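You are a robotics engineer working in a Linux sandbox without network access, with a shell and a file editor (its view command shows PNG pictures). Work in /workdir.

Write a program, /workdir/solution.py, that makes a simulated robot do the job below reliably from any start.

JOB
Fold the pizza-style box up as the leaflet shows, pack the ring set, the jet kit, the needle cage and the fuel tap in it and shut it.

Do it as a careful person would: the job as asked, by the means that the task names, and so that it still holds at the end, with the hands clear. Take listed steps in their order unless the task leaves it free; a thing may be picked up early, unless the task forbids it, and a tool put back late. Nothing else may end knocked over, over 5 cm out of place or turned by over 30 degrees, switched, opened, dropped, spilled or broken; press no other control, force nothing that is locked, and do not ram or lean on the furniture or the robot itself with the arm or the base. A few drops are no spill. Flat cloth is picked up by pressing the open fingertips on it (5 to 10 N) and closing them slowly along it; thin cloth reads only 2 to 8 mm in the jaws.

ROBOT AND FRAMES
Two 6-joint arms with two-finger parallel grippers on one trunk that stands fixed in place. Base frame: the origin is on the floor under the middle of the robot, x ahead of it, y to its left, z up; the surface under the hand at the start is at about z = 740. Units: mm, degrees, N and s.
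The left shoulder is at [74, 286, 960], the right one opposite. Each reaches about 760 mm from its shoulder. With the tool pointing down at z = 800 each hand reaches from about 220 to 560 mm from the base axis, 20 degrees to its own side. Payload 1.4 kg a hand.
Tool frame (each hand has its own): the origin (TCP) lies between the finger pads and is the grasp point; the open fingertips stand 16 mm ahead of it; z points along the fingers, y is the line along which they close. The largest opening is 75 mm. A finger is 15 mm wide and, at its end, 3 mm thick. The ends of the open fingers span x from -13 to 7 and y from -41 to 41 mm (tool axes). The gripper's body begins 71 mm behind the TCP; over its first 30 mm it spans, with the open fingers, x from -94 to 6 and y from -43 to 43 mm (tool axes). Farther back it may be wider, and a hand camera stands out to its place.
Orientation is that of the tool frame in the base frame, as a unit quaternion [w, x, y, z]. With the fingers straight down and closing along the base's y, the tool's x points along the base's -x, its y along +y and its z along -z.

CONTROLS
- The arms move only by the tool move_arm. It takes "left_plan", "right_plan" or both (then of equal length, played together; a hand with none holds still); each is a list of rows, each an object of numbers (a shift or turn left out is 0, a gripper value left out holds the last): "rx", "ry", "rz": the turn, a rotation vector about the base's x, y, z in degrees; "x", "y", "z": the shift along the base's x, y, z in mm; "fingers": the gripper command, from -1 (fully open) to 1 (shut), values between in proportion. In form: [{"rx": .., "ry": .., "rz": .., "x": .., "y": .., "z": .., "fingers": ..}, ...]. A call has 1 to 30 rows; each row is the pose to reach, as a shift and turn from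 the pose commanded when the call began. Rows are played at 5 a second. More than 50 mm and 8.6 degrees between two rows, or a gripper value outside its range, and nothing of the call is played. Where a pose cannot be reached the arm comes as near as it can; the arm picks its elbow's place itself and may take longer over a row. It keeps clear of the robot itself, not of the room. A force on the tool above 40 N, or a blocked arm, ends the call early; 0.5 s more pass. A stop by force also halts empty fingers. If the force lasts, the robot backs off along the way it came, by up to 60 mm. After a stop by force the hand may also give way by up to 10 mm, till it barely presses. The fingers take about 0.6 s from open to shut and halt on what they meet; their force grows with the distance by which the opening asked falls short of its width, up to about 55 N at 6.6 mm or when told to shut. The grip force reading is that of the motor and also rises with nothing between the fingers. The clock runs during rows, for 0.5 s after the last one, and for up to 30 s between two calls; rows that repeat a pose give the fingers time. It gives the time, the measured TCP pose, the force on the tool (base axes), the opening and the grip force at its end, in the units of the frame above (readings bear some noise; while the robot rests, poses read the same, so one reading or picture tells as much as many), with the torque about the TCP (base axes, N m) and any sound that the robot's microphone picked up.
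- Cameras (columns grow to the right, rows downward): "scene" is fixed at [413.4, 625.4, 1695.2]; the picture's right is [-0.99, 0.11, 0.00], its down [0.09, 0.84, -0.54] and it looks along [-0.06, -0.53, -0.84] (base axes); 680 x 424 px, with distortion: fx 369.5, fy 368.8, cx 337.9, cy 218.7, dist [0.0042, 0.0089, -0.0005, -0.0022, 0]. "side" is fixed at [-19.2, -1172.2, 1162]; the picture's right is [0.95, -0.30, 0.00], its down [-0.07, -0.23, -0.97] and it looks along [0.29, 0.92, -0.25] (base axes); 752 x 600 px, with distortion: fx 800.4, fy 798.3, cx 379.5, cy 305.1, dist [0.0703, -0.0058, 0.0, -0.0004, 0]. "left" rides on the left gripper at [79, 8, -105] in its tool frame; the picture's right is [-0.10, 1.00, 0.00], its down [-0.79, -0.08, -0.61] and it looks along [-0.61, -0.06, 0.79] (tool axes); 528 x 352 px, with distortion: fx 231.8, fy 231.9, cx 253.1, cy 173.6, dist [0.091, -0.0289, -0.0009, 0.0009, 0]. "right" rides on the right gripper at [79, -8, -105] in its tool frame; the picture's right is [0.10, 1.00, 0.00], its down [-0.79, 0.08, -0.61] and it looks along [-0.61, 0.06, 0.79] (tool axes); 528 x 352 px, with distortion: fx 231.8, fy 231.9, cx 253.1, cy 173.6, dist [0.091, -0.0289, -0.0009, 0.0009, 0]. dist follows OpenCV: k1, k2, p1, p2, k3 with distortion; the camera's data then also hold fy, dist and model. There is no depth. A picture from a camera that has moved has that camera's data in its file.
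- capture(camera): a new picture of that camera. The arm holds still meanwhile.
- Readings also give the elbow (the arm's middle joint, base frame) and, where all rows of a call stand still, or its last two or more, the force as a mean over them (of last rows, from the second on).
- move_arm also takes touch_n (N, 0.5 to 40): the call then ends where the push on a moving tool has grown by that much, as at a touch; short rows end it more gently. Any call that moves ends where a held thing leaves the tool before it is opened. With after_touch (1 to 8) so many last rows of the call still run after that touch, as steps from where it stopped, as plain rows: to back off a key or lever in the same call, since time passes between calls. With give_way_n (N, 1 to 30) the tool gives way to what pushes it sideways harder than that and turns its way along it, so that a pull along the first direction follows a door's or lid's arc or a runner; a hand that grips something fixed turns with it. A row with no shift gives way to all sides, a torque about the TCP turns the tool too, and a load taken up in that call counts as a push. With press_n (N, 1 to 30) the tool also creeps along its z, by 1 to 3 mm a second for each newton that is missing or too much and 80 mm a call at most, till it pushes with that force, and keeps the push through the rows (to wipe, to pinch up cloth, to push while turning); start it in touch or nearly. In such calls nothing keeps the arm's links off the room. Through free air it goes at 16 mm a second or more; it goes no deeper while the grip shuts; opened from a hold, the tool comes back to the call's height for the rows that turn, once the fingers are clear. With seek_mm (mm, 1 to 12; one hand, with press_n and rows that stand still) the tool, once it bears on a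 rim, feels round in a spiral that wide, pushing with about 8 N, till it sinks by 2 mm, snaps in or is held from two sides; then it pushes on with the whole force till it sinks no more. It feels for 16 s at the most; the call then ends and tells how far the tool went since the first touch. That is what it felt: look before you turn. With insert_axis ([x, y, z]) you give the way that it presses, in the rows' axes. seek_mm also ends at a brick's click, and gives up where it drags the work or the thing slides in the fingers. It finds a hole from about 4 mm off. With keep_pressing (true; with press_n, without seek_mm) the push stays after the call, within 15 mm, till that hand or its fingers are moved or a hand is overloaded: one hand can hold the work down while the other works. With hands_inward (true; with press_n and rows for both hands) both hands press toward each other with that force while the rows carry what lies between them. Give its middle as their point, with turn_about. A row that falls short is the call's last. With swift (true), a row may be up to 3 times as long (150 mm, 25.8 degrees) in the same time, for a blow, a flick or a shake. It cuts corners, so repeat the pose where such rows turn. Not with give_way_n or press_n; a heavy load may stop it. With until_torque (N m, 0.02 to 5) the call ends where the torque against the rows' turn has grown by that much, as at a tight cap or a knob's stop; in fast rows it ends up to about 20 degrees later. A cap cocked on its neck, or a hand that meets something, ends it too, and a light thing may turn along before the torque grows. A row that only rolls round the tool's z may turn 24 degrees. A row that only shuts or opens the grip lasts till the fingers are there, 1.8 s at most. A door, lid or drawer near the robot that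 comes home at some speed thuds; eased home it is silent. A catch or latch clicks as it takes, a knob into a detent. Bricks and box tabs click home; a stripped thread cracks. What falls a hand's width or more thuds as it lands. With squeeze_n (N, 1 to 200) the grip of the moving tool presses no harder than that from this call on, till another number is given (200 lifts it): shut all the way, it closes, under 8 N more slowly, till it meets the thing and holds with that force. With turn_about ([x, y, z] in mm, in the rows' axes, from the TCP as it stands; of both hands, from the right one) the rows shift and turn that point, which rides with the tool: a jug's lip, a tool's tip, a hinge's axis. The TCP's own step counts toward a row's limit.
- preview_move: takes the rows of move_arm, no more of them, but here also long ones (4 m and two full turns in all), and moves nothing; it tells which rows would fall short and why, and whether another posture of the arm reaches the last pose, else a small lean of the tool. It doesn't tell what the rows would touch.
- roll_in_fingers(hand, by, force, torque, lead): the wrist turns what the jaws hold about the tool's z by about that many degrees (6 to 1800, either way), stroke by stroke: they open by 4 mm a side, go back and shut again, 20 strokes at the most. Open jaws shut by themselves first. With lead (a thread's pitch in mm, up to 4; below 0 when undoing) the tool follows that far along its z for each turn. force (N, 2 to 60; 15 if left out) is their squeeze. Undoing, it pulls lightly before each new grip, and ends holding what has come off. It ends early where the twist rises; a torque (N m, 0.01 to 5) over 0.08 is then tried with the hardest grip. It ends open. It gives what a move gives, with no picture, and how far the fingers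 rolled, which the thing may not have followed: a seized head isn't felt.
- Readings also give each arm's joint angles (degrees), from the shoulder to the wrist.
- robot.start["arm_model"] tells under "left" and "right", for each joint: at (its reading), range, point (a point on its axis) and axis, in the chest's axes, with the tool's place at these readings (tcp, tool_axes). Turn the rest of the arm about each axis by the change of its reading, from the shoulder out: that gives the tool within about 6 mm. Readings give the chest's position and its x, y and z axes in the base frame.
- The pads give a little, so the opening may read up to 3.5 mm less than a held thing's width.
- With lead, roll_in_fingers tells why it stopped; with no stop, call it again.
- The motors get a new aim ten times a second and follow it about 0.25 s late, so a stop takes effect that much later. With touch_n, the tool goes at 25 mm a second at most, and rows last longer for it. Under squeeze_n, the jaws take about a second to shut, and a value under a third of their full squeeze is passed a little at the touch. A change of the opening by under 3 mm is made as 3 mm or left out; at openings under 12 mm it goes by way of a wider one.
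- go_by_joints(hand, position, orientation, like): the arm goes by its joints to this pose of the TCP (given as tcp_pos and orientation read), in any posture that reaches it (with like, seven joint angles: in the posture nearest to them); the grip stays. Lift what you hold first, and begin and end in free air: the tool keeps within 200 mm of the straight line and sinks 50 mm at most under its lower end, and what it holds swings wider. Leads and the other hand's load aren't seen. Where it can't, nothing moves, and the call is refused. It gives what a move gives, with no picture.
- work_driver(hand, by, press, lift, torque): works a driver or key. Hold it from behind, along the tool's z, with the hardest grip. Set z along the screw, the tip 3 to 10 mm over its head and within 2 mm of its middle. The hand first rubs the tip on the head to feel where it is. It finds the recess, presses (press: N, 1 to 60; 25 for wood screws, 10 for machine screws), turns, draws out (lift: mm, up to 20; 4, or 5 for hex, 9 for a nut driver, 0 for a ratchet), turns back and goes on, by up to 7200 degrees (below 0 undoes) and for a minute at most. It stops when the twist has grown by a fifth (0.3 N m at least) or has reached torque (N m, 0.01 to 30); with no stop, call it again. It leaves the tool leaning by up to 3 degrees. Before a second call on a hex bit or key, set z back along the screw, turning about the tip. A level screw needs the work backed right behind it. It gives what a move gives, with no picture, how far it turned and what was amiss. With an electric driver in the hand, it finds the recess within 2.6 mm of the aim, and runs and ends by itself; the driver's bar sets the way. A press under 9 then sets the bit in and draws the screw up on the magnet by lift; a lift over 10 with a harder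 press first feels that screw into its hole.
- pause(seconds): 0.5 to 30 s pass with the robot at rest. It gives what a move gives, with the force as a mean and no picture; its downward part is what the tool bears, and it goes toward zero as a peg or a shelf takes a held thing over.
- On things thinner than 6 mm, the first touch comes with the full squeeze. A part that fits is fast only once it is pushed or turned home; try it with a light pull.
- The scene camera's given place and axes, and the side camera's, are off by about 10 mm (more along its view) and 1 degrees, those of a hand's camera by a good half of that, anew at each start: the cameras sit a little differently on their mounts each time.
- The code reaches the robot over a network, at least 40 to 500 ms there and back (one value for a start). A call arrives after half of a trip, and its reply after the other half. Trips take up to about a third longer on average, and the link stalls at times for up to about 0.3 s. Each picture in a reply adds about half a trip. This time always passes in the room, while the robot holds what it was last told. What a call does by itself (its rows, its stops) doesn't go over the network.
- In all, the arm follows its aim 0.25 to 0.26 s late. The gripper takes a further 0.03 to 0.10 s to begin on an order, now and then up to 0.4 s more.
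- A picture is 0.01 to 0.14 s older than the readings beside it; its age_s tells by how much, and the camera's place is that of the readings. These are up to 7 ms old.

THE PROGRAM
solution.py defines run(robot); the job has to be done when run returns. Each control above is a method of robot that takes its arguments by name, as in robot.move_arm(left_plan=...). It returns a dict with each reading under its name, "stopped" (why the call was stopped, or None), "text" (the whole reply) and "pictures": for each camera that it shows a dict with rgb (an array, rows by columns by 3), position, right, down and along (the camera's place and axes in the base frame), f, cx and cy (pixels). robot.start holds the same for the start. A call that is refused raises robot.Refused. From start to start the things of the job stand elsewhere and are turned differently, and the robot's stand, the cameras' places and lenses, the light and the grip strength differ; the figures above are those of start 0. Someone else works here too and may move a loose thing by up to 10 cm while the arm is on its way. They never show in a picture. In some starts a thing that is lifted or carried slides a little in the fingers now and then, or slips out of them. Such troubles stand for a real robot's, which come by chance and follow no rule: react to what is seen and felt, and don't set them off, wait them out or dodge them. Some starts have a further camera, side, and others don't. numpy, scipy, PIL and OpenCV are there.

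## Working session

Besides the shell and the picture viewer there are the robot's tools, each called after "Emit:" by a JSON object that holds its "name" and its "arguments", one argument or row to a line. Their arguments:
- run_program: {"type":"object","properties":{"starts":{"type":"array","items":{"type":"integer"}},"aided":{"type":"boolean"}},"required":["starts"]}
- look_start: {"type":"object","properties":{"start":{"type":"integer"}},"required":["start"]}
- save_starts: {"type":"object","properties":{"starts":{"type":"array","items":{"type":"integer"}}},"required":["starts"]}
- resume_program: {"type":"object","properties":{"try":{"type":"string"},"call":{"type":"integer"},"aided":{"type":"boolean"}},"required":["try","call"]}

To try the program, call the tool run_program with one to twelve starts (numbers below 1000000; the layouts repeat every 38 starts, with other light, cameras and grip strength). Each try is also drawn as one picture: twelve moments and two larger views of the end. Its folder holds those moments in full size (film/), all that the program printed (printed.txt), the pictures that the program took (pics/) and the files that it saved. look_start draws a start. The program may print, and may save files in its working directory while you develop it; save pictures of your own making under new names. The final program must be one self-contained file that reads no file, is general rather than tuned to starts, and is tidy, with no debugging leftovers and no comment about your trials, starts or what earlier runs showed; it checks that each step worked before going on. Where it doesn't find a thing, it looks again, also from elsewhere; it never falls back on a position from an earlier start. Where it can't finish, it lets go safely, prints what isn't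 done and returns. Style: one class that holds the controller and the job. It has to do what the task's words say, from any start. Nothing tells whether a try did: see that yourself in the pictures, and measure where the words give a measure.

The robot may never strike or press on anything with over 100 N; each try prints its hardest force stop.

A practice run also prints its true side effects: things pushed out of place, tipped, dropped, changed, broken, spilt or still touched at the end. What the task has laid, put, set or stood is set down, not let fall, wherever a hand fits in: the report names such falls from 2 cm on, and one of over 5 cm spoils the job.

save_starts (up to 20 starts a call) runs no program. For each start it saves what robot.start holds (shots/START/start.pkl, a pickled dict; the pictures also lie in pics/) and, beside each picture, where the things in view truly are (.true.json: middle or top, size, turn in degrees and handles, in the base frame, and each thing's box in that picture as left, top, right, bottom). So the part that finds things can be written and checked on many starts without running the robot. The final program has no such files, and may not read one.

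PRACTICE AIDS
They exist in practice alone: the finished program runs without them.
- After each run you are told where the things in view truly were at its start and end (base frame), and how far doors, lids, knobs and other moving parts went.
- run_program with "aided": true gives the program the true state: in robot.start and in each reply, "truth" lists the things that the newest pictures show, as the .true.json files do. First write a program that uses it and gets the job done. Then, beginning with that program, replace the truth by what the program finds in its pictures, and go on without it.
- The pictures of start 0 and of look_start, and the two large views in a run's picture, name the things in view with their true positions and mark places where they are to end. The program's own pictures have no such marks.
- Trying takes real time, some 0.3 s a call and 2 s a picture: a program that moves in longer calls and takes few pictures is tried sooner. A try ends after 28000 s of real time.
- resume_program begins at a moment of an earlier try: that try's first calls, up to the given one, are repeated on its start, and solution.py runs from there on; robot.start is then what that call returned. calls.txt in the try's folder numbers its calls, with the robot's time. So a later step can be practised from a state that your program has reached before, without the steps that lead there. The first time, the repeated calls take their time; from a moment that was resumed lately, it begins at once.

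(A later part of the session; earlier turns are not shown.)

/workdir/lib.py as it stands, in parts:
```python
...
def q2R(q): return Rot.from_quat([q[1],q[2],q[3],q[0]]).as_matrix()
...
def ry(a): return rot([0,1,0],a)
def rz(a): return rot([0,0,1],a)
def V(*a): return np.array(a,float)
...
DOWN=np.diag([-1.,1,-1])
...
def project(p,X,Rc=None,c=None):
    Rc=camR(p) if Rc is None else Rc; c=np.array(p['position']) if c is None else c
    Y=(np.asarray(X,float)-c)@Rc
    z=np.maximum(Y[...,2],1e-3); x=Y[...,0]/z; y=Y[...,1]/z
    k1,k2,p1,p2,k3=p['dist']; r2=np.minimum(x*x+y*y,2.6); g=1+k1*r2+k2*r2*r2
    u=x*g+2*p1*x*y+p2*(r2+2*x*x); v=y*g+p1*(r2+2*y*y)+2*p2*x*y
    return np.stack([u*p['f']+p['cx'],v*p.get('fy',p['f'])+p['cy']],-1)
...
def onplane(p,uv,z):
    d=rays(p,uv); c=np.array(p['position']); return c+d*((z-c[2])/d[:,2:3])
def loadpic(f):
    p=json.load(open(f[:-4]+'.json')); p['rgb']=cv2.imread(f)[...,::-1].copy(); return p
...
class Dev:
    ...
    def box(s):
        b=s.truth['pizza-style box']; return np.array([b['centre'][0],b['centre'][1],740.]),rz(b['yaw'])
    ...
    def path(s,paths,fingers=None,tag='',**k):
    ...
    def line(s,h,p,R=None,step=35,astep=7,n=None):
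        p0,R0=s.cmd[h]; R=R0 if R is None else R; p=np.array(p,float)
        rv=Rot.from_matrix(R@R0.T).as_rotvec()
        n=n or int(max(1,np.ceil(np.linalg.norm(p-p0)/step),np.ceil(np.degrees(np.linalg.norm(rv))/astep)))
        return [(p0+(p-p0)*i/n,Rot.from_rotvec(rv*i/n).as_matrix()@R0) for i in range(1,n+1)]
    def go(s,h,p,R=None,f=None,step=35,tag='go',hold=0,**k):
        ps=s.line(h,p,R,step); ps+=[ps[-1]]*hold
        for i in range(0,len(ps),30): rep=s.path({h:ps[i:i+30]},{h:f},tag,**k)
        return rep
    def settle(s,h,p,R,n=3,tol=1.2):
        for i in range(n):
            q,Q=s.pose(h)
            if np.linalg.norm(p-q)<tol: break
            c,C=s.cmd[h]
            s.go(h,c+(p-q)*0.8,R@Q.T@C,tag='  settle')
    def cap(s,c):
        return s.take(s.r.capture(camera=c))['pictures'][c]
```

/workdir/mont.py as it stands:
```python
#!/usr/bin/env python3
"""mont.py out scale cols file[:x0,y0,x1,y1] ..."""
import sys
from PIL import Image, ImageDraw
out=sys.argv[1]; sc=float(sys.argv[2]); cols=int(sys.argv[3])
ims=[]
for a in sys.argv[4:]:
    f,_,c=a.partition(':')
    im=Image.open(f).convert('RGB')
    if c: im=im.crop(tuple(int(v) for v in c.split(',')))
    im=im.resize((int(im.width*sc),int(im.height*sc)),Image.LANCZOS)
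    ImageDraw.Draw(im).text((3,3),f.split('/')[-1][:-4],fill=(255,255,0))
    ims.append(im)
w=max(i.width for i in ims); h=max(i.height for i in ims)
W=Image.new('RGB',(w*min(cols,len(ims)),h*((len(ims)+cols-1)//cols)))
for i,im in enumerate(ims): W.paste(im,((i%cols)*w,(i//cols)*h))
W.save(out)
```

```bash
cd /workdir; R=runs/005_start0; P=$R/pics; grep -n "IK\|^R" $R/log.txt| cut -c1-200; tail -26 $R/log.txt | cut -c1-190; L=($(ls $P/*_left.png)); python3 mont.py v/m.png 1.6 2 ${L[@]:1:4} ${L[@]:6:2}
```

```text
8:R [[379.0, 86.4, 861.3], [0.46, -0.538, 0.545, 0.45]]
13:R [[374.1, 84.6, 859.6], [0.244, -0.29, 0.71, 0.594]]
20:R [[377.9, 86.2, 858.6], [0.004, 0.007, 0.767, 0.641]]
27:R [[377.0, 84.5, 859.0], [-0.593, 0.706, -0.301, -0.243]]
go t=37.6 r: p=[ -58.4 -208.2  116.5] e=[-0.7  0.3  3.5] F=[-3.1  1.3 -0.6] w=0.0 | box [382.0, 156.0, 741.0] 14.0 t0   
go t=39.6 l: p=[-152.6  101.   121.8] e=[ 2.6 -1.  -1.8] F=[ 2.4 -2.1  0.1] w=0.0 | box [382.0, 156.0, 741.0] 14.0 t0   
go t=42.1 r: p=[ 29.2 -29.   74.6] e=[ -9.2 -11.  -14.6] F=[-5.9 -5.  -0.2] w=0.0 | box [382.0, 156.0, 741.0] 14.0 t0   
go t=44.7 r: p=[ 22.8 -35.7  25.3] e=[ -2.8  -4.3 -15.3] F=[1.4 0.5 3.1] w=0.0 | box [382.0, 156.0, 741.0] 14.0 t0   
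go t=45.5 r: p=[ 24.7 -35.1  21.5] e=[ -5.   -5.8 -23.5] F=[-1.5 -1.5  4.6] w=0.0 | box [382.0, 157.0, 741.0] 14.0 t0   
go t=46.8 l: p=[-171.6   35.2   62.3] e=[0. 0. 0.] F=[ 0.5 -0.   3.3] w=0.0 | box [383.0, 157.0, 741.0] 14.0 t0   ["left hand out of reach, approached as far as the arm can: row 4 (row 4: th
  settle t=47.6 l: p=[-165.4   30.5   62.7] e=[0. 0. 0.] F=[1.2 1.2 3.2] w=0.0 | box [383.0, 157.0, 741.0] 14.0 t0   ["left hand out of reach, approached as far as the arm can: row 1 (row 1:
  settle t=48.4 l: p=[-165.1   30.7   62.5] e=[0. 0. 0.] F=[1.6 1.  2.6] w=0.0 | box [383.0, 157.0, 741.0] 14.0 t0   ["left hand out of reach, approached as far as the arm can: row 1 (row 1:
  settle t=49.1 l: p=[-165.2   30.8   62.5] e=[0. 0. 0.] F=[1.4 1.6 3.6] w=0.0 | box [383.0, 157.0, 741.0] 14.0 t0   ["left hand out of reach, approached as far as the arm can: row 1 (row 1:
go t=50.0 l: p=[-165.1   30.9   62.4] e=[0. 0. 0.] F=[1.3 1.  2.4] w=0.0 | box [383.0, 157.0, 741.0] 14.0 t0   ["left hand out of reach, approached as far as the arm can: row 1 (row 1: the a
slide t=50.8 l: p=[-165.2   30.9   62.4] e=[0. 0. 0.] F=[0.8 1.4 3.5] w=0.0 | box [383.0, 157.0, 741.0] 14.0 t0   ["left hand out of reach, approached as far as the arm can: row 1 (row 1: th
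slide t=51.6 l: p=[-165.3   30.9   62.4] e=[0. 0. 0.] F=[1.6 2.4 2.7] w=0.0 | box [383.0, 157.0, 741.0] 14.0 t0   ["left hand out of reach, approached as far as the arm can: row 1 (row 1: th
slide t=52.3 l: p=[-165.3   31.    62.3] e=[0. 0. 0.] F=[2.1 1.5 3.1] w=0.0 | box [383.0, 157.0, 741.0] 14.0 t0   ["left hand out of reach, approached as far as the arm can: row 1 (row 1: th
slide t=53.1 l: p=[-165.4   31.    62.3] e=[0. 0. 0.] F=[0.9 1.7 2.2] w=0.0 | box [383.0, 157.0, 741.0] 14.0 t0   ["left hand out of reach, approached as far as the arm can: row 1 (row 1: th
slide t=54.1 l: p=[-165.4   31.    62.2] e=[0. 0. 0.] F=[0.4 1.1 2.2] w=0.0 | box [383.0, 157.0, 741.0] 14.0 t0   ["left hand out of reach, approached as far as the arm can: row 1 (row 1: th
slide t=54.9 l: p=[-165.6   31.3   62.3] e=[0. 0. 0.] F=[1.5 1.1 3.5] w=0.0 | box [383.0, 157.0, 741.0] 14.0 t0   ["left hand out of reach, approached as far as the arm can: row 1 (row 1: th
slide t=55.6 l: p=[-165.6   31.3   62.3] e=[0. 0. 0.] F=[1.8 0.9 2.2] w=0.0 | box [383.0, 157.0, 741.0] 14.0 t0   ["left hand out of reach, approached as far as the arm can: row 1 (row 1: th
up t=56.6 l: p=[-165.5   31.9   62.4] e=[ 1.5 -0.6  4.9] F=[ 0.5 -0.3 -1.8] w=0.0 | box [383.0, 157.0, 741.0] 14.0 t0   
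up t=57.5 l: p=[-167.2   37.2   63.1] e=[ 4.6 -6.   9.2] F=[-0.6 -0.6 -5.6] w=0.0 | box [383.0, 157.0, 741.0] 14.0 t0   
up t=58.3 l: p=[-166.1   37.6   67.7] e=[ 5.1 -6.3  9.6] F=[-1.1  0.5 -4.9] w=0.0 | box [383.0, 157.0, 741.0] 14.0 t0   
up t=59.1 l: p=[-163.6   36.8   72.6] e=[ 4.  -5.5  9.7] F=[-2.3  0.  -4.4] w=0.0 | box [383.0, 157.0, 741.0] 14.0 t0   
up t=59.8 l: p=[-161.7   36.2   77.3] e=[ 3.7 -4.9 10. ] F=[-1.3 -0.6 -4.4] w=0.0 | box [383.0, 157.0, 741.0] 14.0 t0   
up t=60.6 l: p=[-159.7   37.    81.9] e=[ 3.1 -5.8 10.4] F=[-1.8 -1.1 -4.8] w=0.0 | box [383.0, 157.0, 741.0] 14.0 t0   
up t=61.5 l: p=[-157.9   36.4   87.5] e=[ 2.8 -5.1  9.8] F=[-2.4 -1.3 -3.6] w=0.0 | box [383.0, 157.0, 741.0] 14.0 t0   
up t=62.2 l: p=[-156.1   37.2   91.6] e=[ 2.6 -5.9 10.7] F=[-1.3  0.  -4.6] w=0.0 | box [383.0, 157.0, 741.0] 14.0 t0   
up t=63.0 l: p=[-154.1   36.    96.7] e=[ 2.  -4.8 10.6] F=[-1.9 -1.  -4.6] w=0.0 | box [383.0, 157.0, 741.0] 14.0 t0   
```

View /workdir/v/m.png

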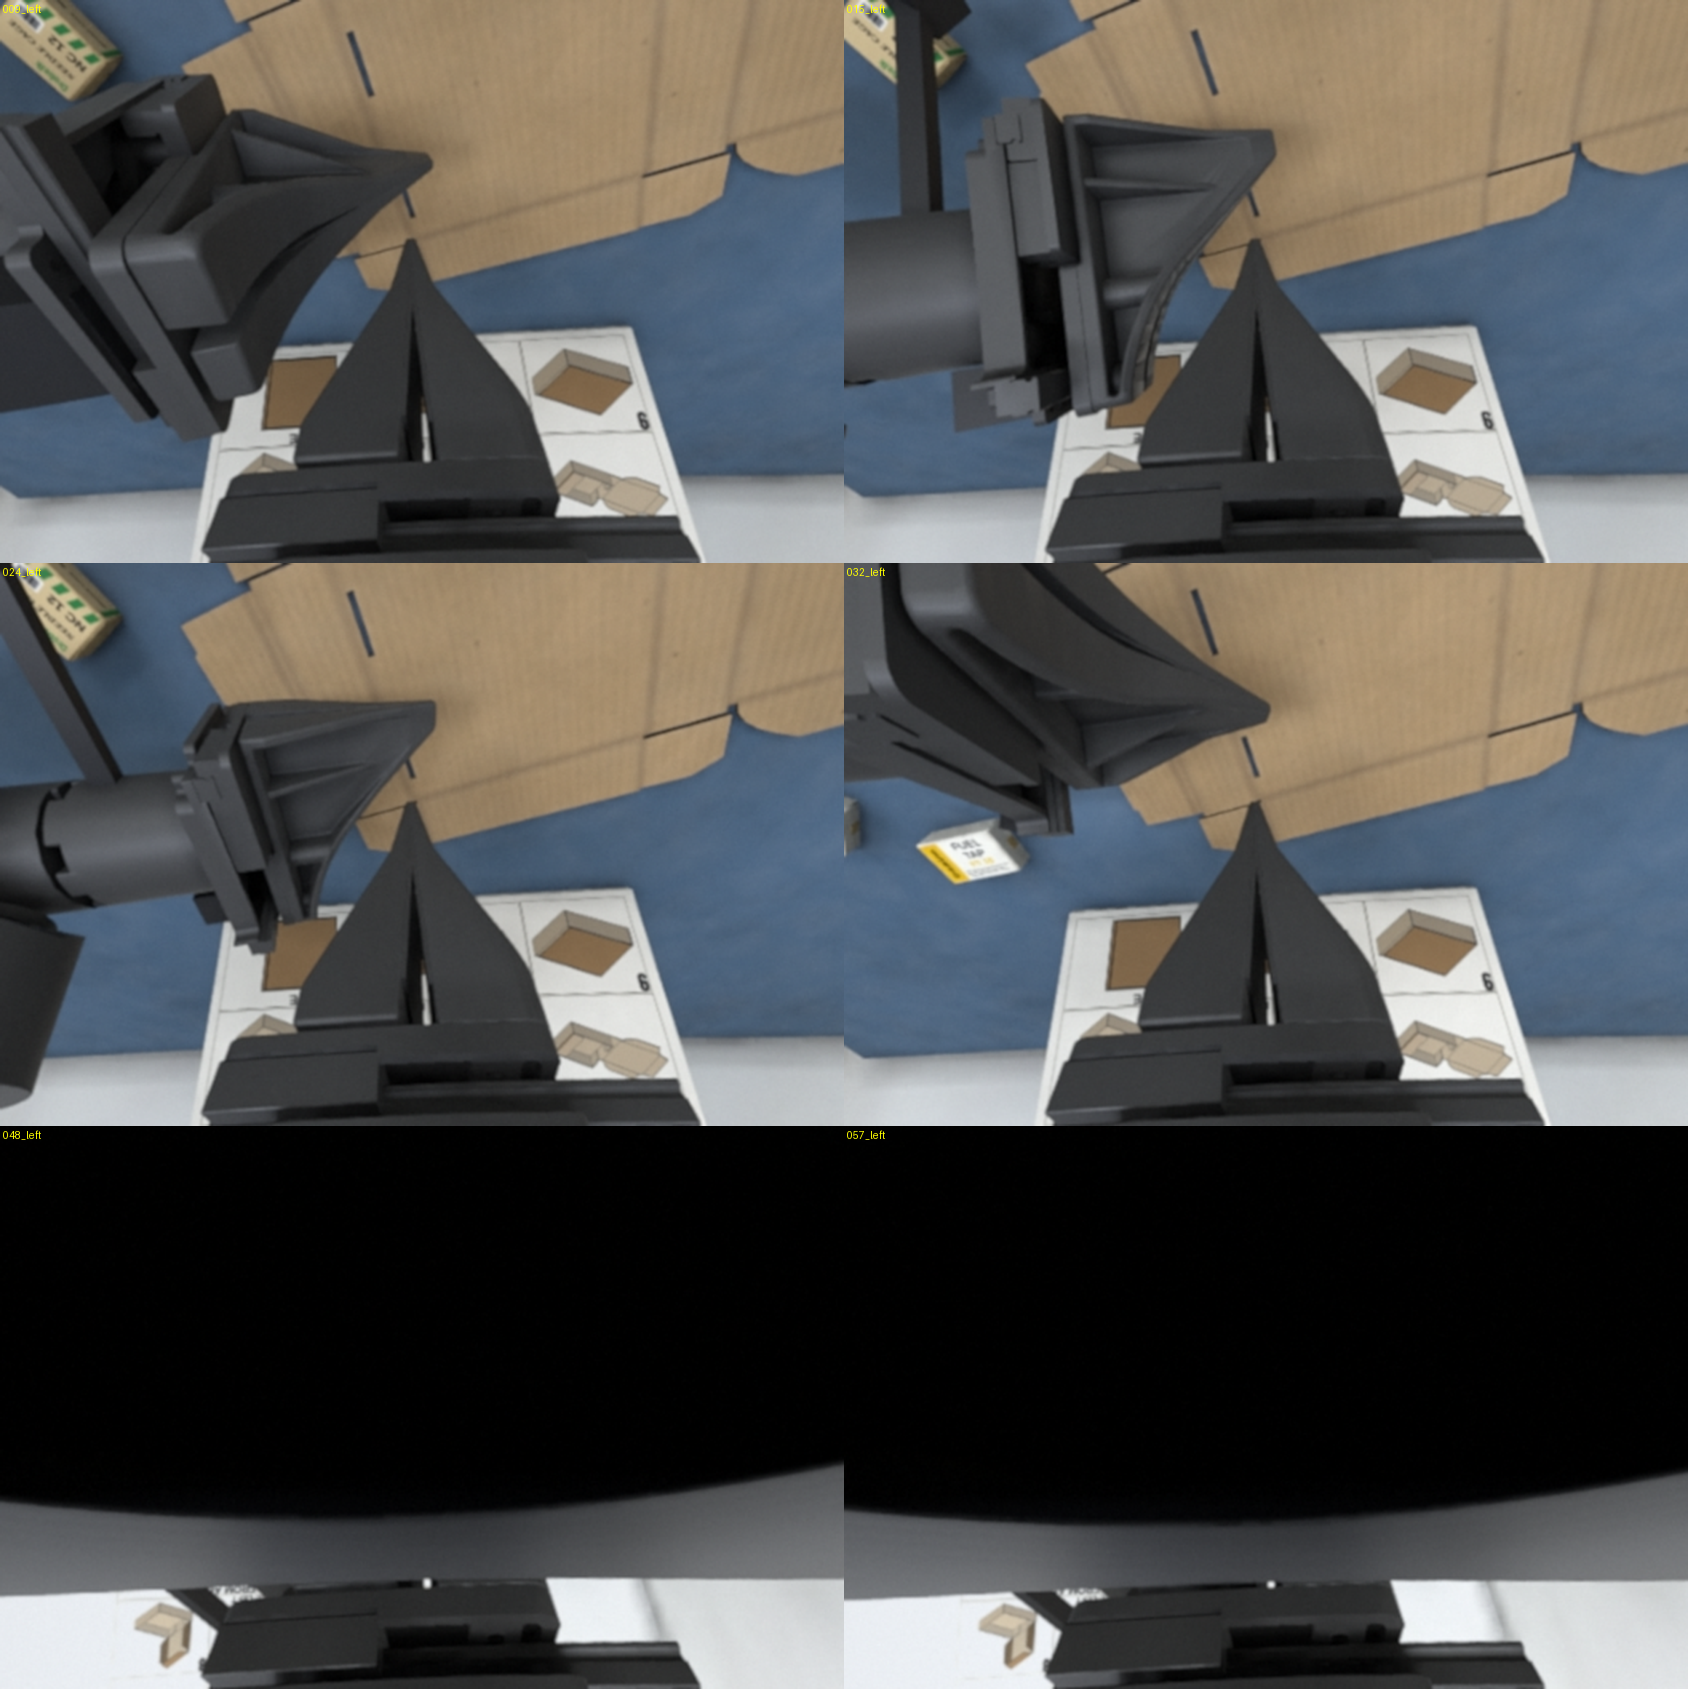

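```bash
cd /workdir; cat > rect1.py <<'EOF'
from lib import *
poses={'009':([379.0, 86.4, 861.3], [0.46, -0.538, 0.545, 0.45]),'015':([374.1, 84.6, 859.6], [0.244, -0.29, 0.71, 0.594]),'024':([377.9, 86.2, 858.6], [0.004, 0.007, 0.767, 0.641]),'032':([377.0, 84.5, 859.0], [-0.593, 0.706, -0.301, -0.243])}
S=4;ims=[]
for f in ('015','024'):
    p=loadpic(f'runs/005_start0/pics/{f}_left.png'); t,R=V(*poses[f][0]),q2R(poses[f][1])
    print(R.T@(V(*p['position'])-t))
    Z,X=np.meshgrid(np.arange(-180,30,1/S),np.arange(-110,100,1/S))
    uv=project(p,t+np.stack([X,0*X,Z],-1)@R.T).astype(np.float32)
    im=cv2.remap(p['rgb'],uv[...,0],uv[...,1],cv2.INTER_CUBIC)
    im=(255*(im/255.)**0.6).astype(np.uint8)
    for x in range(-100,100,20): cv2.line(im,(0,(x+110)*S),(2000,(x+110)*S),(255,0,0) if x else (255,255,0),1); cv2.putText(im,str(x),(2,(x+110)*S-2),0,.5,(255,255,0))
    for z in range(-180,30,20): cv2.line(im,((z+180)*S,0),((z+180)*S,2000),(255,0,0) if z else (255,255,0),1); cv2.putText(im,str(z),((z+180)*S,14),0,.5,(255,255,0))
    ims.append(im)
cv2.imwrite('v/m.png',np.hstack(ims)[...,::-1])
# bar
a=loadpic('start0/pics/000_side.png'); b=loadpic('start0/pics/000_scene.png')
for z in (820,840,860,880):
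    print(z,onplane(a,[(330,429),(72,428)],z),onplane(b,[(428,332),(530,321),(440,80)],z))
print(onplane(a,[(330,429)],840))
EOF
python3 rect1.py | tr -d '\n' | sed 's/\]\]\([0-9]\)/]]\n\1/g'
```

```text
[-77.3 159.1 -16.7][ 60.7 168.  -19.8]820 [[ 174.  -389.8  820. ] [ -87.9 -300.1  820. ]] [[ 177.5  409.5  820. ] [ -70.8  409.5  820. ] [ -83.1 -489.7  820. ]]
840 [[ 162.7 -435.5  840. ] [ -83.9 -351.1  840. ]] [[ 182.9  414.4  840. ] [ -59.8  414.4  840. ] [ -71.7 -464.2  840. ]]
860 [[ 151.4 -481.3  860. ] [ -79.9 -402.1  860. ]] [[ 188.3  419.3  860. ] [ -48.7  419.3  860. ] [ -60.4 -438.7  860. ]]
880 [[ 140.1 -527.   880. ] [ -75.8 -453.1  880. ]] [[ 193.7  424.3  880. ] [ -37.7  424.3  880. ] [ -49.  -413.2  880. ]][[ 162.7 -435.5  840. ]]
```

View /workdir/v/m.png

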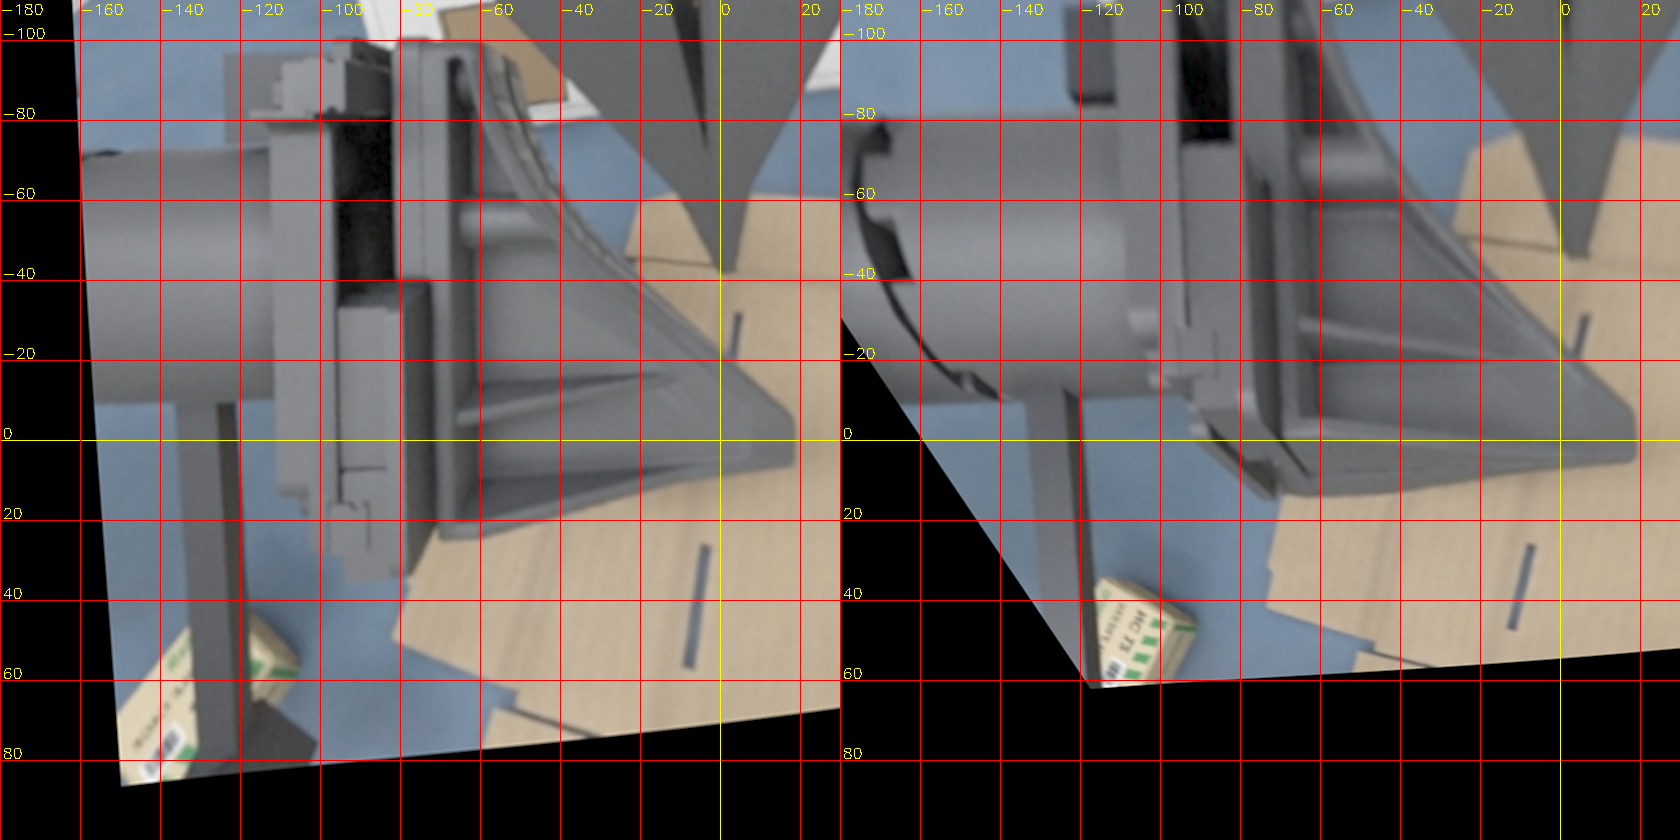

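```bash
cd /workdir; python3 - <<'EOF'
from lib import *
prev={}
for l in open('runs/005_start0/joints.txt').readlines()[:30]:
    h,tag,qc,qm,F,T=json.loads(l); qc=V(*qc); qm=V(*qm)
    if h in prev: print(h[0],tag[:8].ljust(8),'err',qc-qm,'moved',qm-prev[h],F)
    prev[h]=qm
import pickle
ims=[]
for s in range(38):
    d=pickle.load(open(f'shots/{s}/start.pkl','rb'))
    best=None
    out=[]
    p=d['pictures']['side'] if d['pictures']['side']['position'][2]>1400 and d['pictures']['side']['position'][0]>300 else d['pictures']['scene']
    x,y=np.meshgrid(np.arange(900,100,-4.),np.arange(700,-500,-4.),indexing='ij')
    uv=project(p,np.stack([x,y,0*x+742],-1)).astype(np.float32)
    im=cv2.remap(p['rgb'],uv[...,0],uv[...,1],cv2.INTER_LINEAR)
    cv2.line(im,(0,(900-170)//4),(300,(900-170)//4),(255,0,0),1);cv2.line(im,(175,0),(175,200),(255,0,0),1);cv2.line(im,(0,75),(300,75),(255,255,0),1)
    cv2.putText(im,str(s),(3,16),0,.6,(255,0,255),2)
    ims.append(im)
ims+=[ims[0]*0]*4
cv2.imwrite('v/m.png',np.vstack([np.hstack(ims[i*6:i*6+6]) for i in range(7)])[...,::-1])
EOF
```

```text
r go       err [-0.1  0.8 -0.8 -1.  -0.7 -0.4] moved [ 0.   0.1 -0.4 -2.1 -1.7 -0.6] [-4.6, -0.5, 3.4]
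r go       err [ 0.3  0.9 -0.9 -0.5  2.   0.9] moved [ 20.7  10.8 -13.8 -15.3  16.6  18.4] [-3.8, -2.2, 4.6]
r   settle err [ 0.4  1.  -0.9 -1.   1.3  0.5] moved [ 0.3  0.6 -0.5 -0.2  2.8  1.3] [-2.9, -4.2, 4.9]
r   settle err [ 0.2  0.9 -1.  -0.6 -0.  -0.1] moved [ 0.1  0.5 -0.2 -0.8  0.5  0.2] [-3.7, -4.5, 3.1]
r   settle err [ 0.2  0.8 -0.6 -0.2 -0.9 -0.5] moved [ 0.   0.  -0.6  0.  -0.3 -0.1] [-4.5, -3.0, 2.2]
r go       err [-0.1 -1.5  0.7  3.6 -1.8 -2.7] moved [-21.1  -9.6  13.6  11.7 -18.5 -17.5] [4.3, 2.0, -2.9]
r go       err [-0.4  1.1 -1.3  1.3 -1.3  2. ] moved [-1.4  3.5 -6.2  7.5 -1.9 37. ] [-5.2, 0.4, 3.4]
r go       err [-0.   1.4 -1.1 -1.   0.7  0.7] moved [ 19.6   9.8 -13.  -14.7  16.   22.9] [-4.8, -3.3, 4.1]
r   settle err [-0.   1.2 -1.  -1.3  0.6  0.7] moved [ 0.   1.3 -0.8 -1.   0.8  0.9] [-5.8, -3.5, 5.1]
r go       err [-0.5 -1.5  0.2  4.6 -2.4 -3.6] moved [-19.5  -8.5  12.3  12.4 -15.7 -18.2] [4.8, 1.2, -4.3]
r go       err [-0.4  0.9 -0.9  0.4 -1.1  1.9] moved [-1.4  5.  -2.8  3.6 -2.3 36.6] [-4.7, -1.0, 4.3]
r go       err [ 0.2  1.3 -1.4 -0.1  1.7  0.8] moved [ 19.1   8.9 -11.6 -18.5  14.7  24.7] [-3.0, -1.6, 4.1]
r   settle err [ 0.1  1.4 -1.2 -0.2  0.9  0.5] moved [ 0.3  0.6 -1.  -0.2  2.6  1.1] [-3.9, -3.2, 4.3]
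r   settle err [ 0.   1.2 -1.3 -0.1 -0.1  0.2] moved [ 0.   0.8 -0.3  0.   0.2  0. ] [-4.7, -4.3, 3.5]
r   settle err [-0.   1.  -1.1 -0.1 -1.  -0. ] moved [ 0.   0.1 -0.3  0.  -0.2  0. ] [-4.9, -2.5, 4.4]
r go       err [-0.3 -1.5  0.5  4.  -2.  -3.2] moved [-19.5  -8.   11.8  15.1 -16.4 -20.7] [4.7, 0.8, -4.7]
r go       err [ 0.3 -0.6  0.6 -0.9  0.8 -2.8] moved [   3.5  -14.5   20.1   -9.6    0.5 -127.2] [2.1, -0.9, -1.3]
r go       err [ 0.2  1.1 -0.7 -0.3  1.7  0.8] moved [ 22.7   9.2 -13.7 -13.2  20.   15.3] [-3.3, -1.8, 4.2]
r   settle err [ 0.3  1.  -0.8 -0.7  1.2  0.5] moved [ 0.2  0.9 -0.5  0.   2.2  1.2] [-3.4, -3.1, 4.2]
r   settle err [ 0.2  1.1 -0.9 -1.1  0.4 -0. ] moved [ 0.1  0.2 -0.1 -0.1  0.4  0.2] [-2.0, -3.9, 4.2]
r   settle err [ 0.2  1.1 -0.8 -1.3 -0.4 -0.6] moved [-0.1  0.1 -0.2 -0.2 -0.1 -0.1] [-3.4, -3.6, 3.5]
r go       err [-0.4 -1.5  0.7  4.  -2.3 -3.1] moved [-22.2  -9.5  14.4   8.6 -19.4 -16.3] [2.6, 1.7, -4.5]
r go       err [-0.2 -0.2 -0.7  1.  -0.8  2.5] moved [-1.3 -1.2 -6.7 12.9 -2.4 37.4] [-3.3, 0.5, -0.6]
l go       err [-0.2 -1.   0.9 -1.6  0.1  0.7] moved [ -8.3 -43.5  70.6 -25.5   0.2   3.8] [2.8, -1.5, 0.1]
r go       err [ 0.2  1.9 -2.   5.   2.4  1.7] moved [ 35.4  23.6 -64.6  61.8  71.8  38.9] [-4.5, -6.3, -0.2]
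r go       err [ 0.   1.5  0.4 -0.9  0.9  0.5] moved [ 0.2  5.6 -0.1 -1.6  1.5  1.2] [1.2, 0.8, 3.1]
r go       err [ 0.   2.4  0.5 -1.2  0.9  0.4] moved [ 0.   0.6  0.  -1.3  0.   0.1] [-1.1, -1.8, 4.6]
l go       err [ 2.5  2.4  0.8 -3.7  4.   4.3] moved [ 29.6   4.1  11.7 -27.4  18.9  26.6] [0.5, 0.1, 3.3]
```

View /workdir/v/m.png

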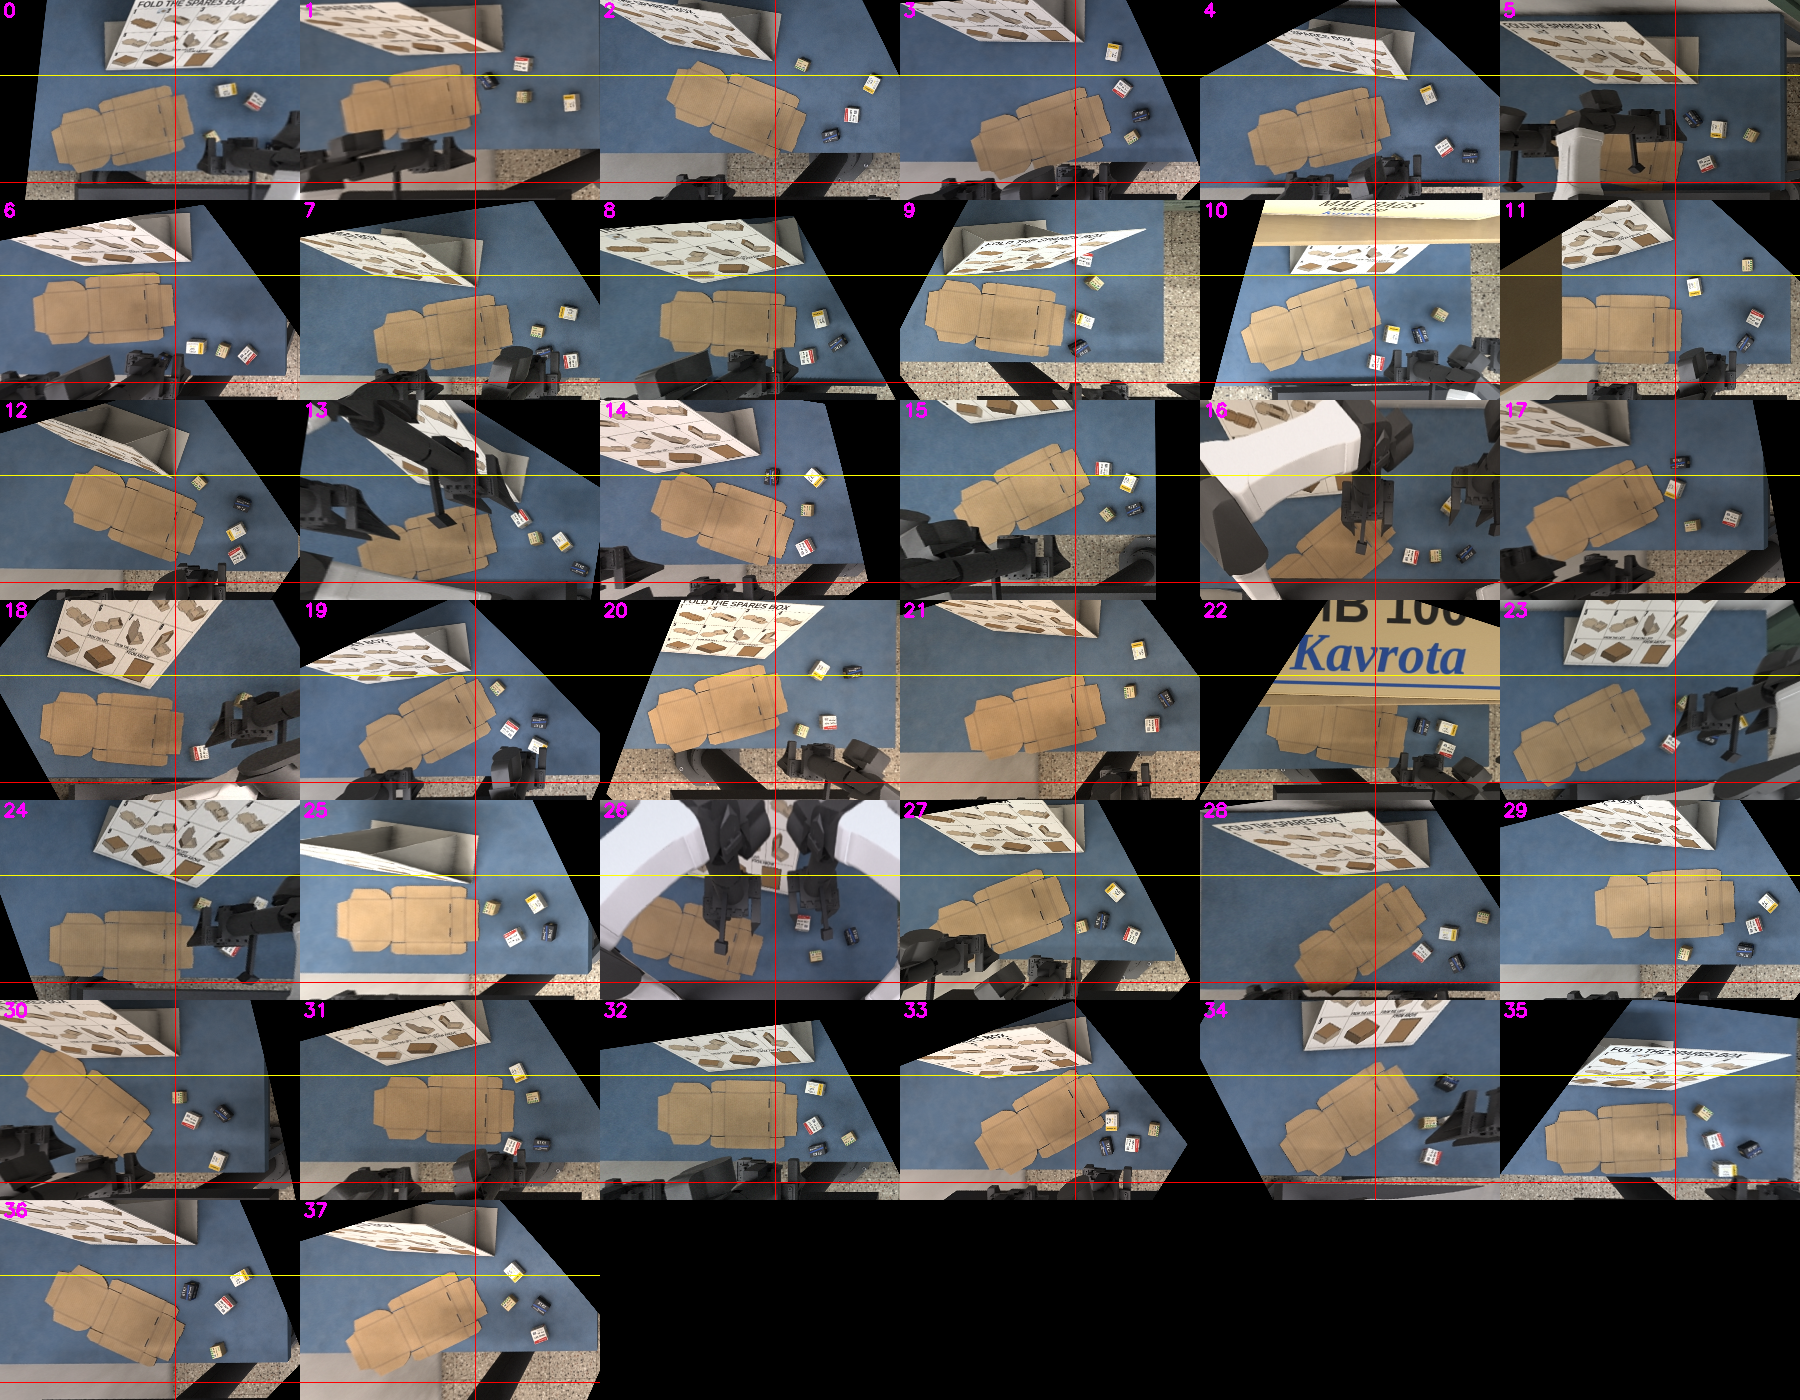

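```bash
cd /workdir; cat > solution.py <<'EOF'
import sys; sys.path.insert(0,'/workdir')
from lib import *
def run(robot):
    d=Dev(robot); o,B=d.box()
    RL=B@ry(-15)@rz(-90)@DOWN
    tipL=lambda P,R=RL: o+B@V(*P)-R@V(0,-39,16)
    d.go('left',tipL((-160,30,120)),RL)
    RH=rz(45)@ry(-12)@DOWN
    d.go('right',o+B@V(10,-60,80),RH,f=1)
    d.go('right',o+B@V(10,-60,22),RH)
    d.path({'right':[d.cmd['right']]*12},press_n=10,keep_pressing=True,tag='press')
    d.go('left',tipL((-160,30,25))); d.settle('left',tipL((-160,30,25)),RL); d.cap('left')
    d.go('left',d.cmd['left'][0]+V(0,0,-40),step=10); d.cap('left')
    p=d.cmd['left'][0]
    for i in range(1,7):
        d.go('left',p+B@V(8*i,0,0),tag='slide')
    d.cap('left')
    p=d.cmd['left'][0]
    for i in range(1,12):
        d.go('left',p+B@V(0.25*i*i,0,5*i),tag='up')
    d.cap('left');d.cap('side')
EOF
```

```text
(no output)
```

Emit:
{"name": "run_program", "arguments": {
  "starts": [3],
  "aided": true
}}

```text
start 3: the program ran to its end; ended at 28 s after 31 calls; force stops 0; side effects: none; picture: runs/006_start3/film.png
truly, at the start (base frame, mm): pizza-style box middle [387.0, 59.0, 741.0], turned 18.0 degrees; ring set middle [549.0, -201.0, 749.0], turned 53.0 degrees; pizza-style box inside top [386.0, 60.0, 743.0], turned 18.0 degrees; jet kit middle [442.0, -275.0, 750.0], turned -79.0 degrees; needle cage middle [357.0, -241.0, 750.0], turned -58.0 degrees; fuel tap middle [695.0, -167.0, 750.0], turned 169.0 degrees; pizza-style box left side middle [281.0, 24.0, 741.0], turned to 0.0 degrees (shut 90.0, open 0.0); pizza-style box left back ear middle [245.0, 135.0, 741.0], turned to 0.0 degrees (shut 90.0, open 0.0); pizza-style box left front ear middle [317.0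, -87.0, 741.0], turned to -0.0 degrees (shut 90.0, open 0.0); pizza-style box back wall middle [351.0, 169.0, 741.0], turned to -0.0 degrees (shut 90.0, open 0.0); pizza-style box front wall middle [423.0, -52.0, 741.0], turned to -0.0 degrees (shut 90.0, open 0.0); pizza-style box inner wall middle [440.0, -104.0, 741.0], turned to -0.0 degrees (shut 90.0, open 0.0); pizza-style box wall top middle [431.0, -78.0, 741.0], turned to -0.0 degrees (shut 90.0, open 0.0); pizza-style box left lid wing middle [219.0, 247.0, 741.0], turned to 0.0 degrees (shut 90.0, open 0.0); pizza-style box right side middle [492.0, 93.0, 741.0], turned to -0.0 degrees (shut 90.0, open 0.0); pizza-style box lid middle [316.0, 275.0, 741.0], turned to -0.0 degrees (shut 90.0, open 0.0)
truly, at the end (base frame, mm): pizza-style box middle [408.0, 73.0, 741.0], turned 20.0 degrees; ring set middle [549.0, -201.0, 749.0], turned 53.0 degrees; pizza-style box inside top [407.0, 75.0, 743.0], turned 20.0 degrees; jet kit middle [442.0, -275.0, 750.0], turned -79.0 degrees; needle cage middle [357.0, -241.0, 750.0], turned -58.0 degrees; fuel tap middle [695.0, -167.0, 750.0], turned 169.0 degrees; pizza-style box front wall middle [447.0, -36.0, 742.0], turned to 0.0 degrees (shut 90.0, open 0.0); pizza-style box left side middle [303.0, 36.0, 742.0], turned to 0.1 degrees (shut 90.0, open 0.0); pizza-style box wall top middle [456.0, -62.0, 742.0], turned to -0.0 degrees (shut 90.0, open 0.0); pizza-style box left back ear middle [265.0, 145.0, 742.0], turned to 0.1 degrees (shut 90.0, open 0.0); pizza-style box inner wall middle [465.0, -88.0, 742.0], turned to -0.0 degrees (shut 90.0, open 0.0); pizza-style box left front ear middle [342.0, -74.0, 742.0], turned to -0.0 degrees (shut 90.0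, open 0.0); pizza-style box back wall middle [369.0, 183.0, 741.0], turned to 0.0 degrees (shut 90.0, open 0.0); pizza-style box right front ear middle [552.0, 0.0, 742.0], turned to 0.0 degrees (shut 90.0, open 0.0); pizza-style box right side middle [513.0, 111.0, 741.0], turned to -0.0 degrees (shut 90.0, open 0.0); pizza-style box left lid wing middle [235.0, 257.0, 742.0], turned to 0.0 degrees (shut 90.0, open 0.0)
truly, parts that move: pizza-style box left side turns from 90 (shut) to 0 (open) degrees: 0 at the start, 0 to 0.1 on the way, 0.1 at the end; pizza-style box left back ear turns from 90 (shut) to 0 (open) degrees: 0 at the start, 0 to 0.1 on the way, 0.1 at the end; pizza-style box left front ear turns from 90 (shut) to 0 (open) degrees: -0 at the start, -0 to -0 on the way, -0 at the end; pizza-style box back wall turns from 90 (shut) to 0 (open) degrees: -0 at the start, -0 to 0.1 on the way, 0 at the end; pizza-style box front wall turns from 90 (shut) to 0 (open) degrees: -0 at the start, -0 to -0 on the way, 0 at the end; pizza-style box inner wall turns from 90 (shut) to 0 (open) degrees: -0 at the start, -0 to -0 on the way, -0 at the end; pizza-style box wall top turns from 90 (shut) to 0 (open) degrees: -0 at the start, -0 to -0 on the way, -0 at the end; pizza-style box left lid wing turns from 90 (shut) to 0 (open) degrees: 0 at the start, 0 to 0 on the way, 0 at the end
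```

```bash
cd /workdir; R=$(ls -d runs/*|tail -1); P=$R/pics; cut -c1-220 $R/log.txt; L=($(ls $P/*_left.png)); python3 mont.py v/m.png 1.3 2 ${L[@]:2:3} $(ls $P/*_side.png|tail -1):100,150,628,502
```

```text
go t=3.0 l: p=[-128.5   31.9  143.4] e=[ 2.1 -1.9  2.1] F=[ 1.1 -5.   0.5] w=75.0 | box [387.0, 59.0, 741.0] 18.0 t0   
go t=5.5 r: p=[  3.8 -62.4  85.1] e=[ 6.2  2.4 -5.1] F=[-7.6 -3.9 -1.7] w=0.0 | box [387.0, 59.0, 741.0] 18.0 t0   
go t=6.5 r: p=[ 11.9 -59.2  63.6] e=[0. 0. 0.] F=[0.2 0.3 1.8] w=0.0 | box [387.0, 59.0, 741.0] 18.0 t0   ['right hand out of reach, approached as far as the arm can: row 2 (row 2: the arm would meet the other arm; short
press t=7.4 r: p=[ 13.2 -58.5  63.7] e=[0. 0. 0.] F=[-0.7 -0.3  2. ] w=0.0 | box [387.0, 59.0, 741.0] 18.0 t0   ["right hand out of reach, approached as far as the arm can: row 1 (row 1: the arm would meet the robot's bo
go t=8.8 l: p=[-129.1   28.2   56.8] e=[ 2.6  1.8 -6.3] F=[ 1.2 -0.2  2.2] w=75.0 | box [387.0, 59.0, 741.0] 18.0 t0   
  settle t=9.7 l: p=[-127.1   27.4   52.5] e=[ 2.8  4.  -7. ] F=[ 0.  -1.3  3.7] w=75.0 | box [387.0, 59.0, 741.0] 18.0 t0   
  settle t=10.5 l: p=[-125.9   28.    50.4] e=[ 2.1  5.5 -6.4] F=[-0.5  0.2  3.3] w=75.0 | box [387.0, 59.0, 741.0] 18.0 t0   
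  settle t=11.4 l: p=[-124.4   28.7   49.9] e=[ 0.2  6.5 -5.8] F=[-0.4  1.6  2.3] w=75.0 | box [387.0, 59.0, 741.0] 18.0 t0   
go t=13.0 l: p=[-125.7   31.7   13.2] e=[ 1.4  3.4 -9.1] F=[-1.4 -1.2  3.9] w=75.0 | box [387.0, 59.0, 741.0] 18.0 t0   
slide t=14.1 l: p=[-124.1   31.1   12.9] e=[ 6.6  3.4 -8.8] F=[-4.1 -0.1  6.4] w=75.0 | box [388.0, 60.0, 742.0] 18.0 t0   
slide t=14.9 l: p=[-123.1   32.9   12.5] e=[ 5.3  2.3 -8.4] F=[-1.5  3.4  2.1] w=75.0 | box [396.0, 64.0, 741.0] 19.0 t0   
slide t=15.8 l: p=[-122.5   32.1   12.4] e=[ 4.5  0.5 -8.3] F=[-2.7  3.8  3. ] w=75.0 | box [403.0, 69.0, 741.0] 19.0 t0   
slide t=16.6 l: p=[-121.5   34.3   12.1] e=[ 8.9  0.2 -8. ] F=[-5.8  6.4  5.9] w=75.0 | box [406.0, 70.0, 741.0] 20.0 t0   
slide t=17.5 l: p=[-120.1   34.7   12.6] e=[15.5 -0.5 -8.5] F=[-9.2  5.1  6.7] w=75.0 | box [406.0, 70.0, 741.0] 20.0 t0   
slide t=18.3 l: p=[-119.9   35.4   13. ] e=[22.4 -1.2 -8.9] F=[-11.3   4.9   8.8] w=75.0 | box [407.0, 70.0, 741.0] 20.0 t0   
up t=19.4 l: p=[-119.6   35.5   13.4] e=[22.3 -1.3 -4.3] F=[-11.1   3.    5.6] w=75.0 | box [407.0, 70.0, 741.0] 20.0 t0   
up t=20.2 l: p=[-119.4   35.7   14. ] e=[22.9 -1.5  0.1] F=[-9.3  2.1  3.8] w=75.0 | box [407.0, 70.0, 741.0] 20.0 t0   
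up t=21.1 l: p=[-119.1   35.8   14.5] e=[23.8 -1.6  4.6] F=[-8.3  1.1  1. ] w=75.0 | box [407.0, 70.0, 741.0] 20.0 t0   
up t=21.9 l: p=[-118.9   36.1   14.8] e=[25.4 -1.9  9.3] F=[-9.4 -0.8 -2.1] w=75.0 | box [407.0, 70.0, 741.0] 20.0 t0   
up t=22.8 l: p=[-119.4   36.    15.5] e=[26.8 -2.5 13.6] F=[-8.9 -0.7 -2.8] w=75.0 | box [408.0, 71.0, 741.0] 20.0 t0   
up t=23.6 l: p=[-118.5   36.1   16.7] e=[28.3 -3.7 17.4] F=[-8.2 -1.3 -5.2] w=75.0 | box [408.0, 72.0, 741.0] 20.0 t0   
up t=24.4 l: p=[-117.9   37.3   17.8] e=[30.6 -5.9 21.3] F=[-7.8 -0.6 -6.2] w=75.0 | box [408.0, 73.0, 741.0] 20.0 t0   
up t=25.3 l: p=[-116.1   40.2   20.1] e=[32.6 -9.  24. ] F=[-8.2 -0.5 -8.7] w=75.0 | box [408.0, 73.0, 741.0] 20.0 t0   
up t=26.1 l: p=[-115.1   42.2   21.5] e=[ 35.8 -11.1  27.6] F=[ -7.6   0.2 -10.6] w=75.0 | box [408.0, 73.0, 741.0] 20.0 t0   
up t=27.0 l: p=[-113.5   44.8   23.4] e=[ 39.  -13.9  30.7] F=[ -8.1  -0.  -10.7] w=75.0 | box [408.0, 73.0, 741.0] 20.0 t0   
up t=27.8 l: p=[-85.5  41.2  41.6] e=[0. 0. 0.] F=[-1.4  1.5 -5.2] w=75.0 | box [408.0, 73.0, 741.0] 20.0 t0   ['left hand out of reach, approached as far as the arm can: row 1 (row 1: the arm would meet the other arm; s
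```

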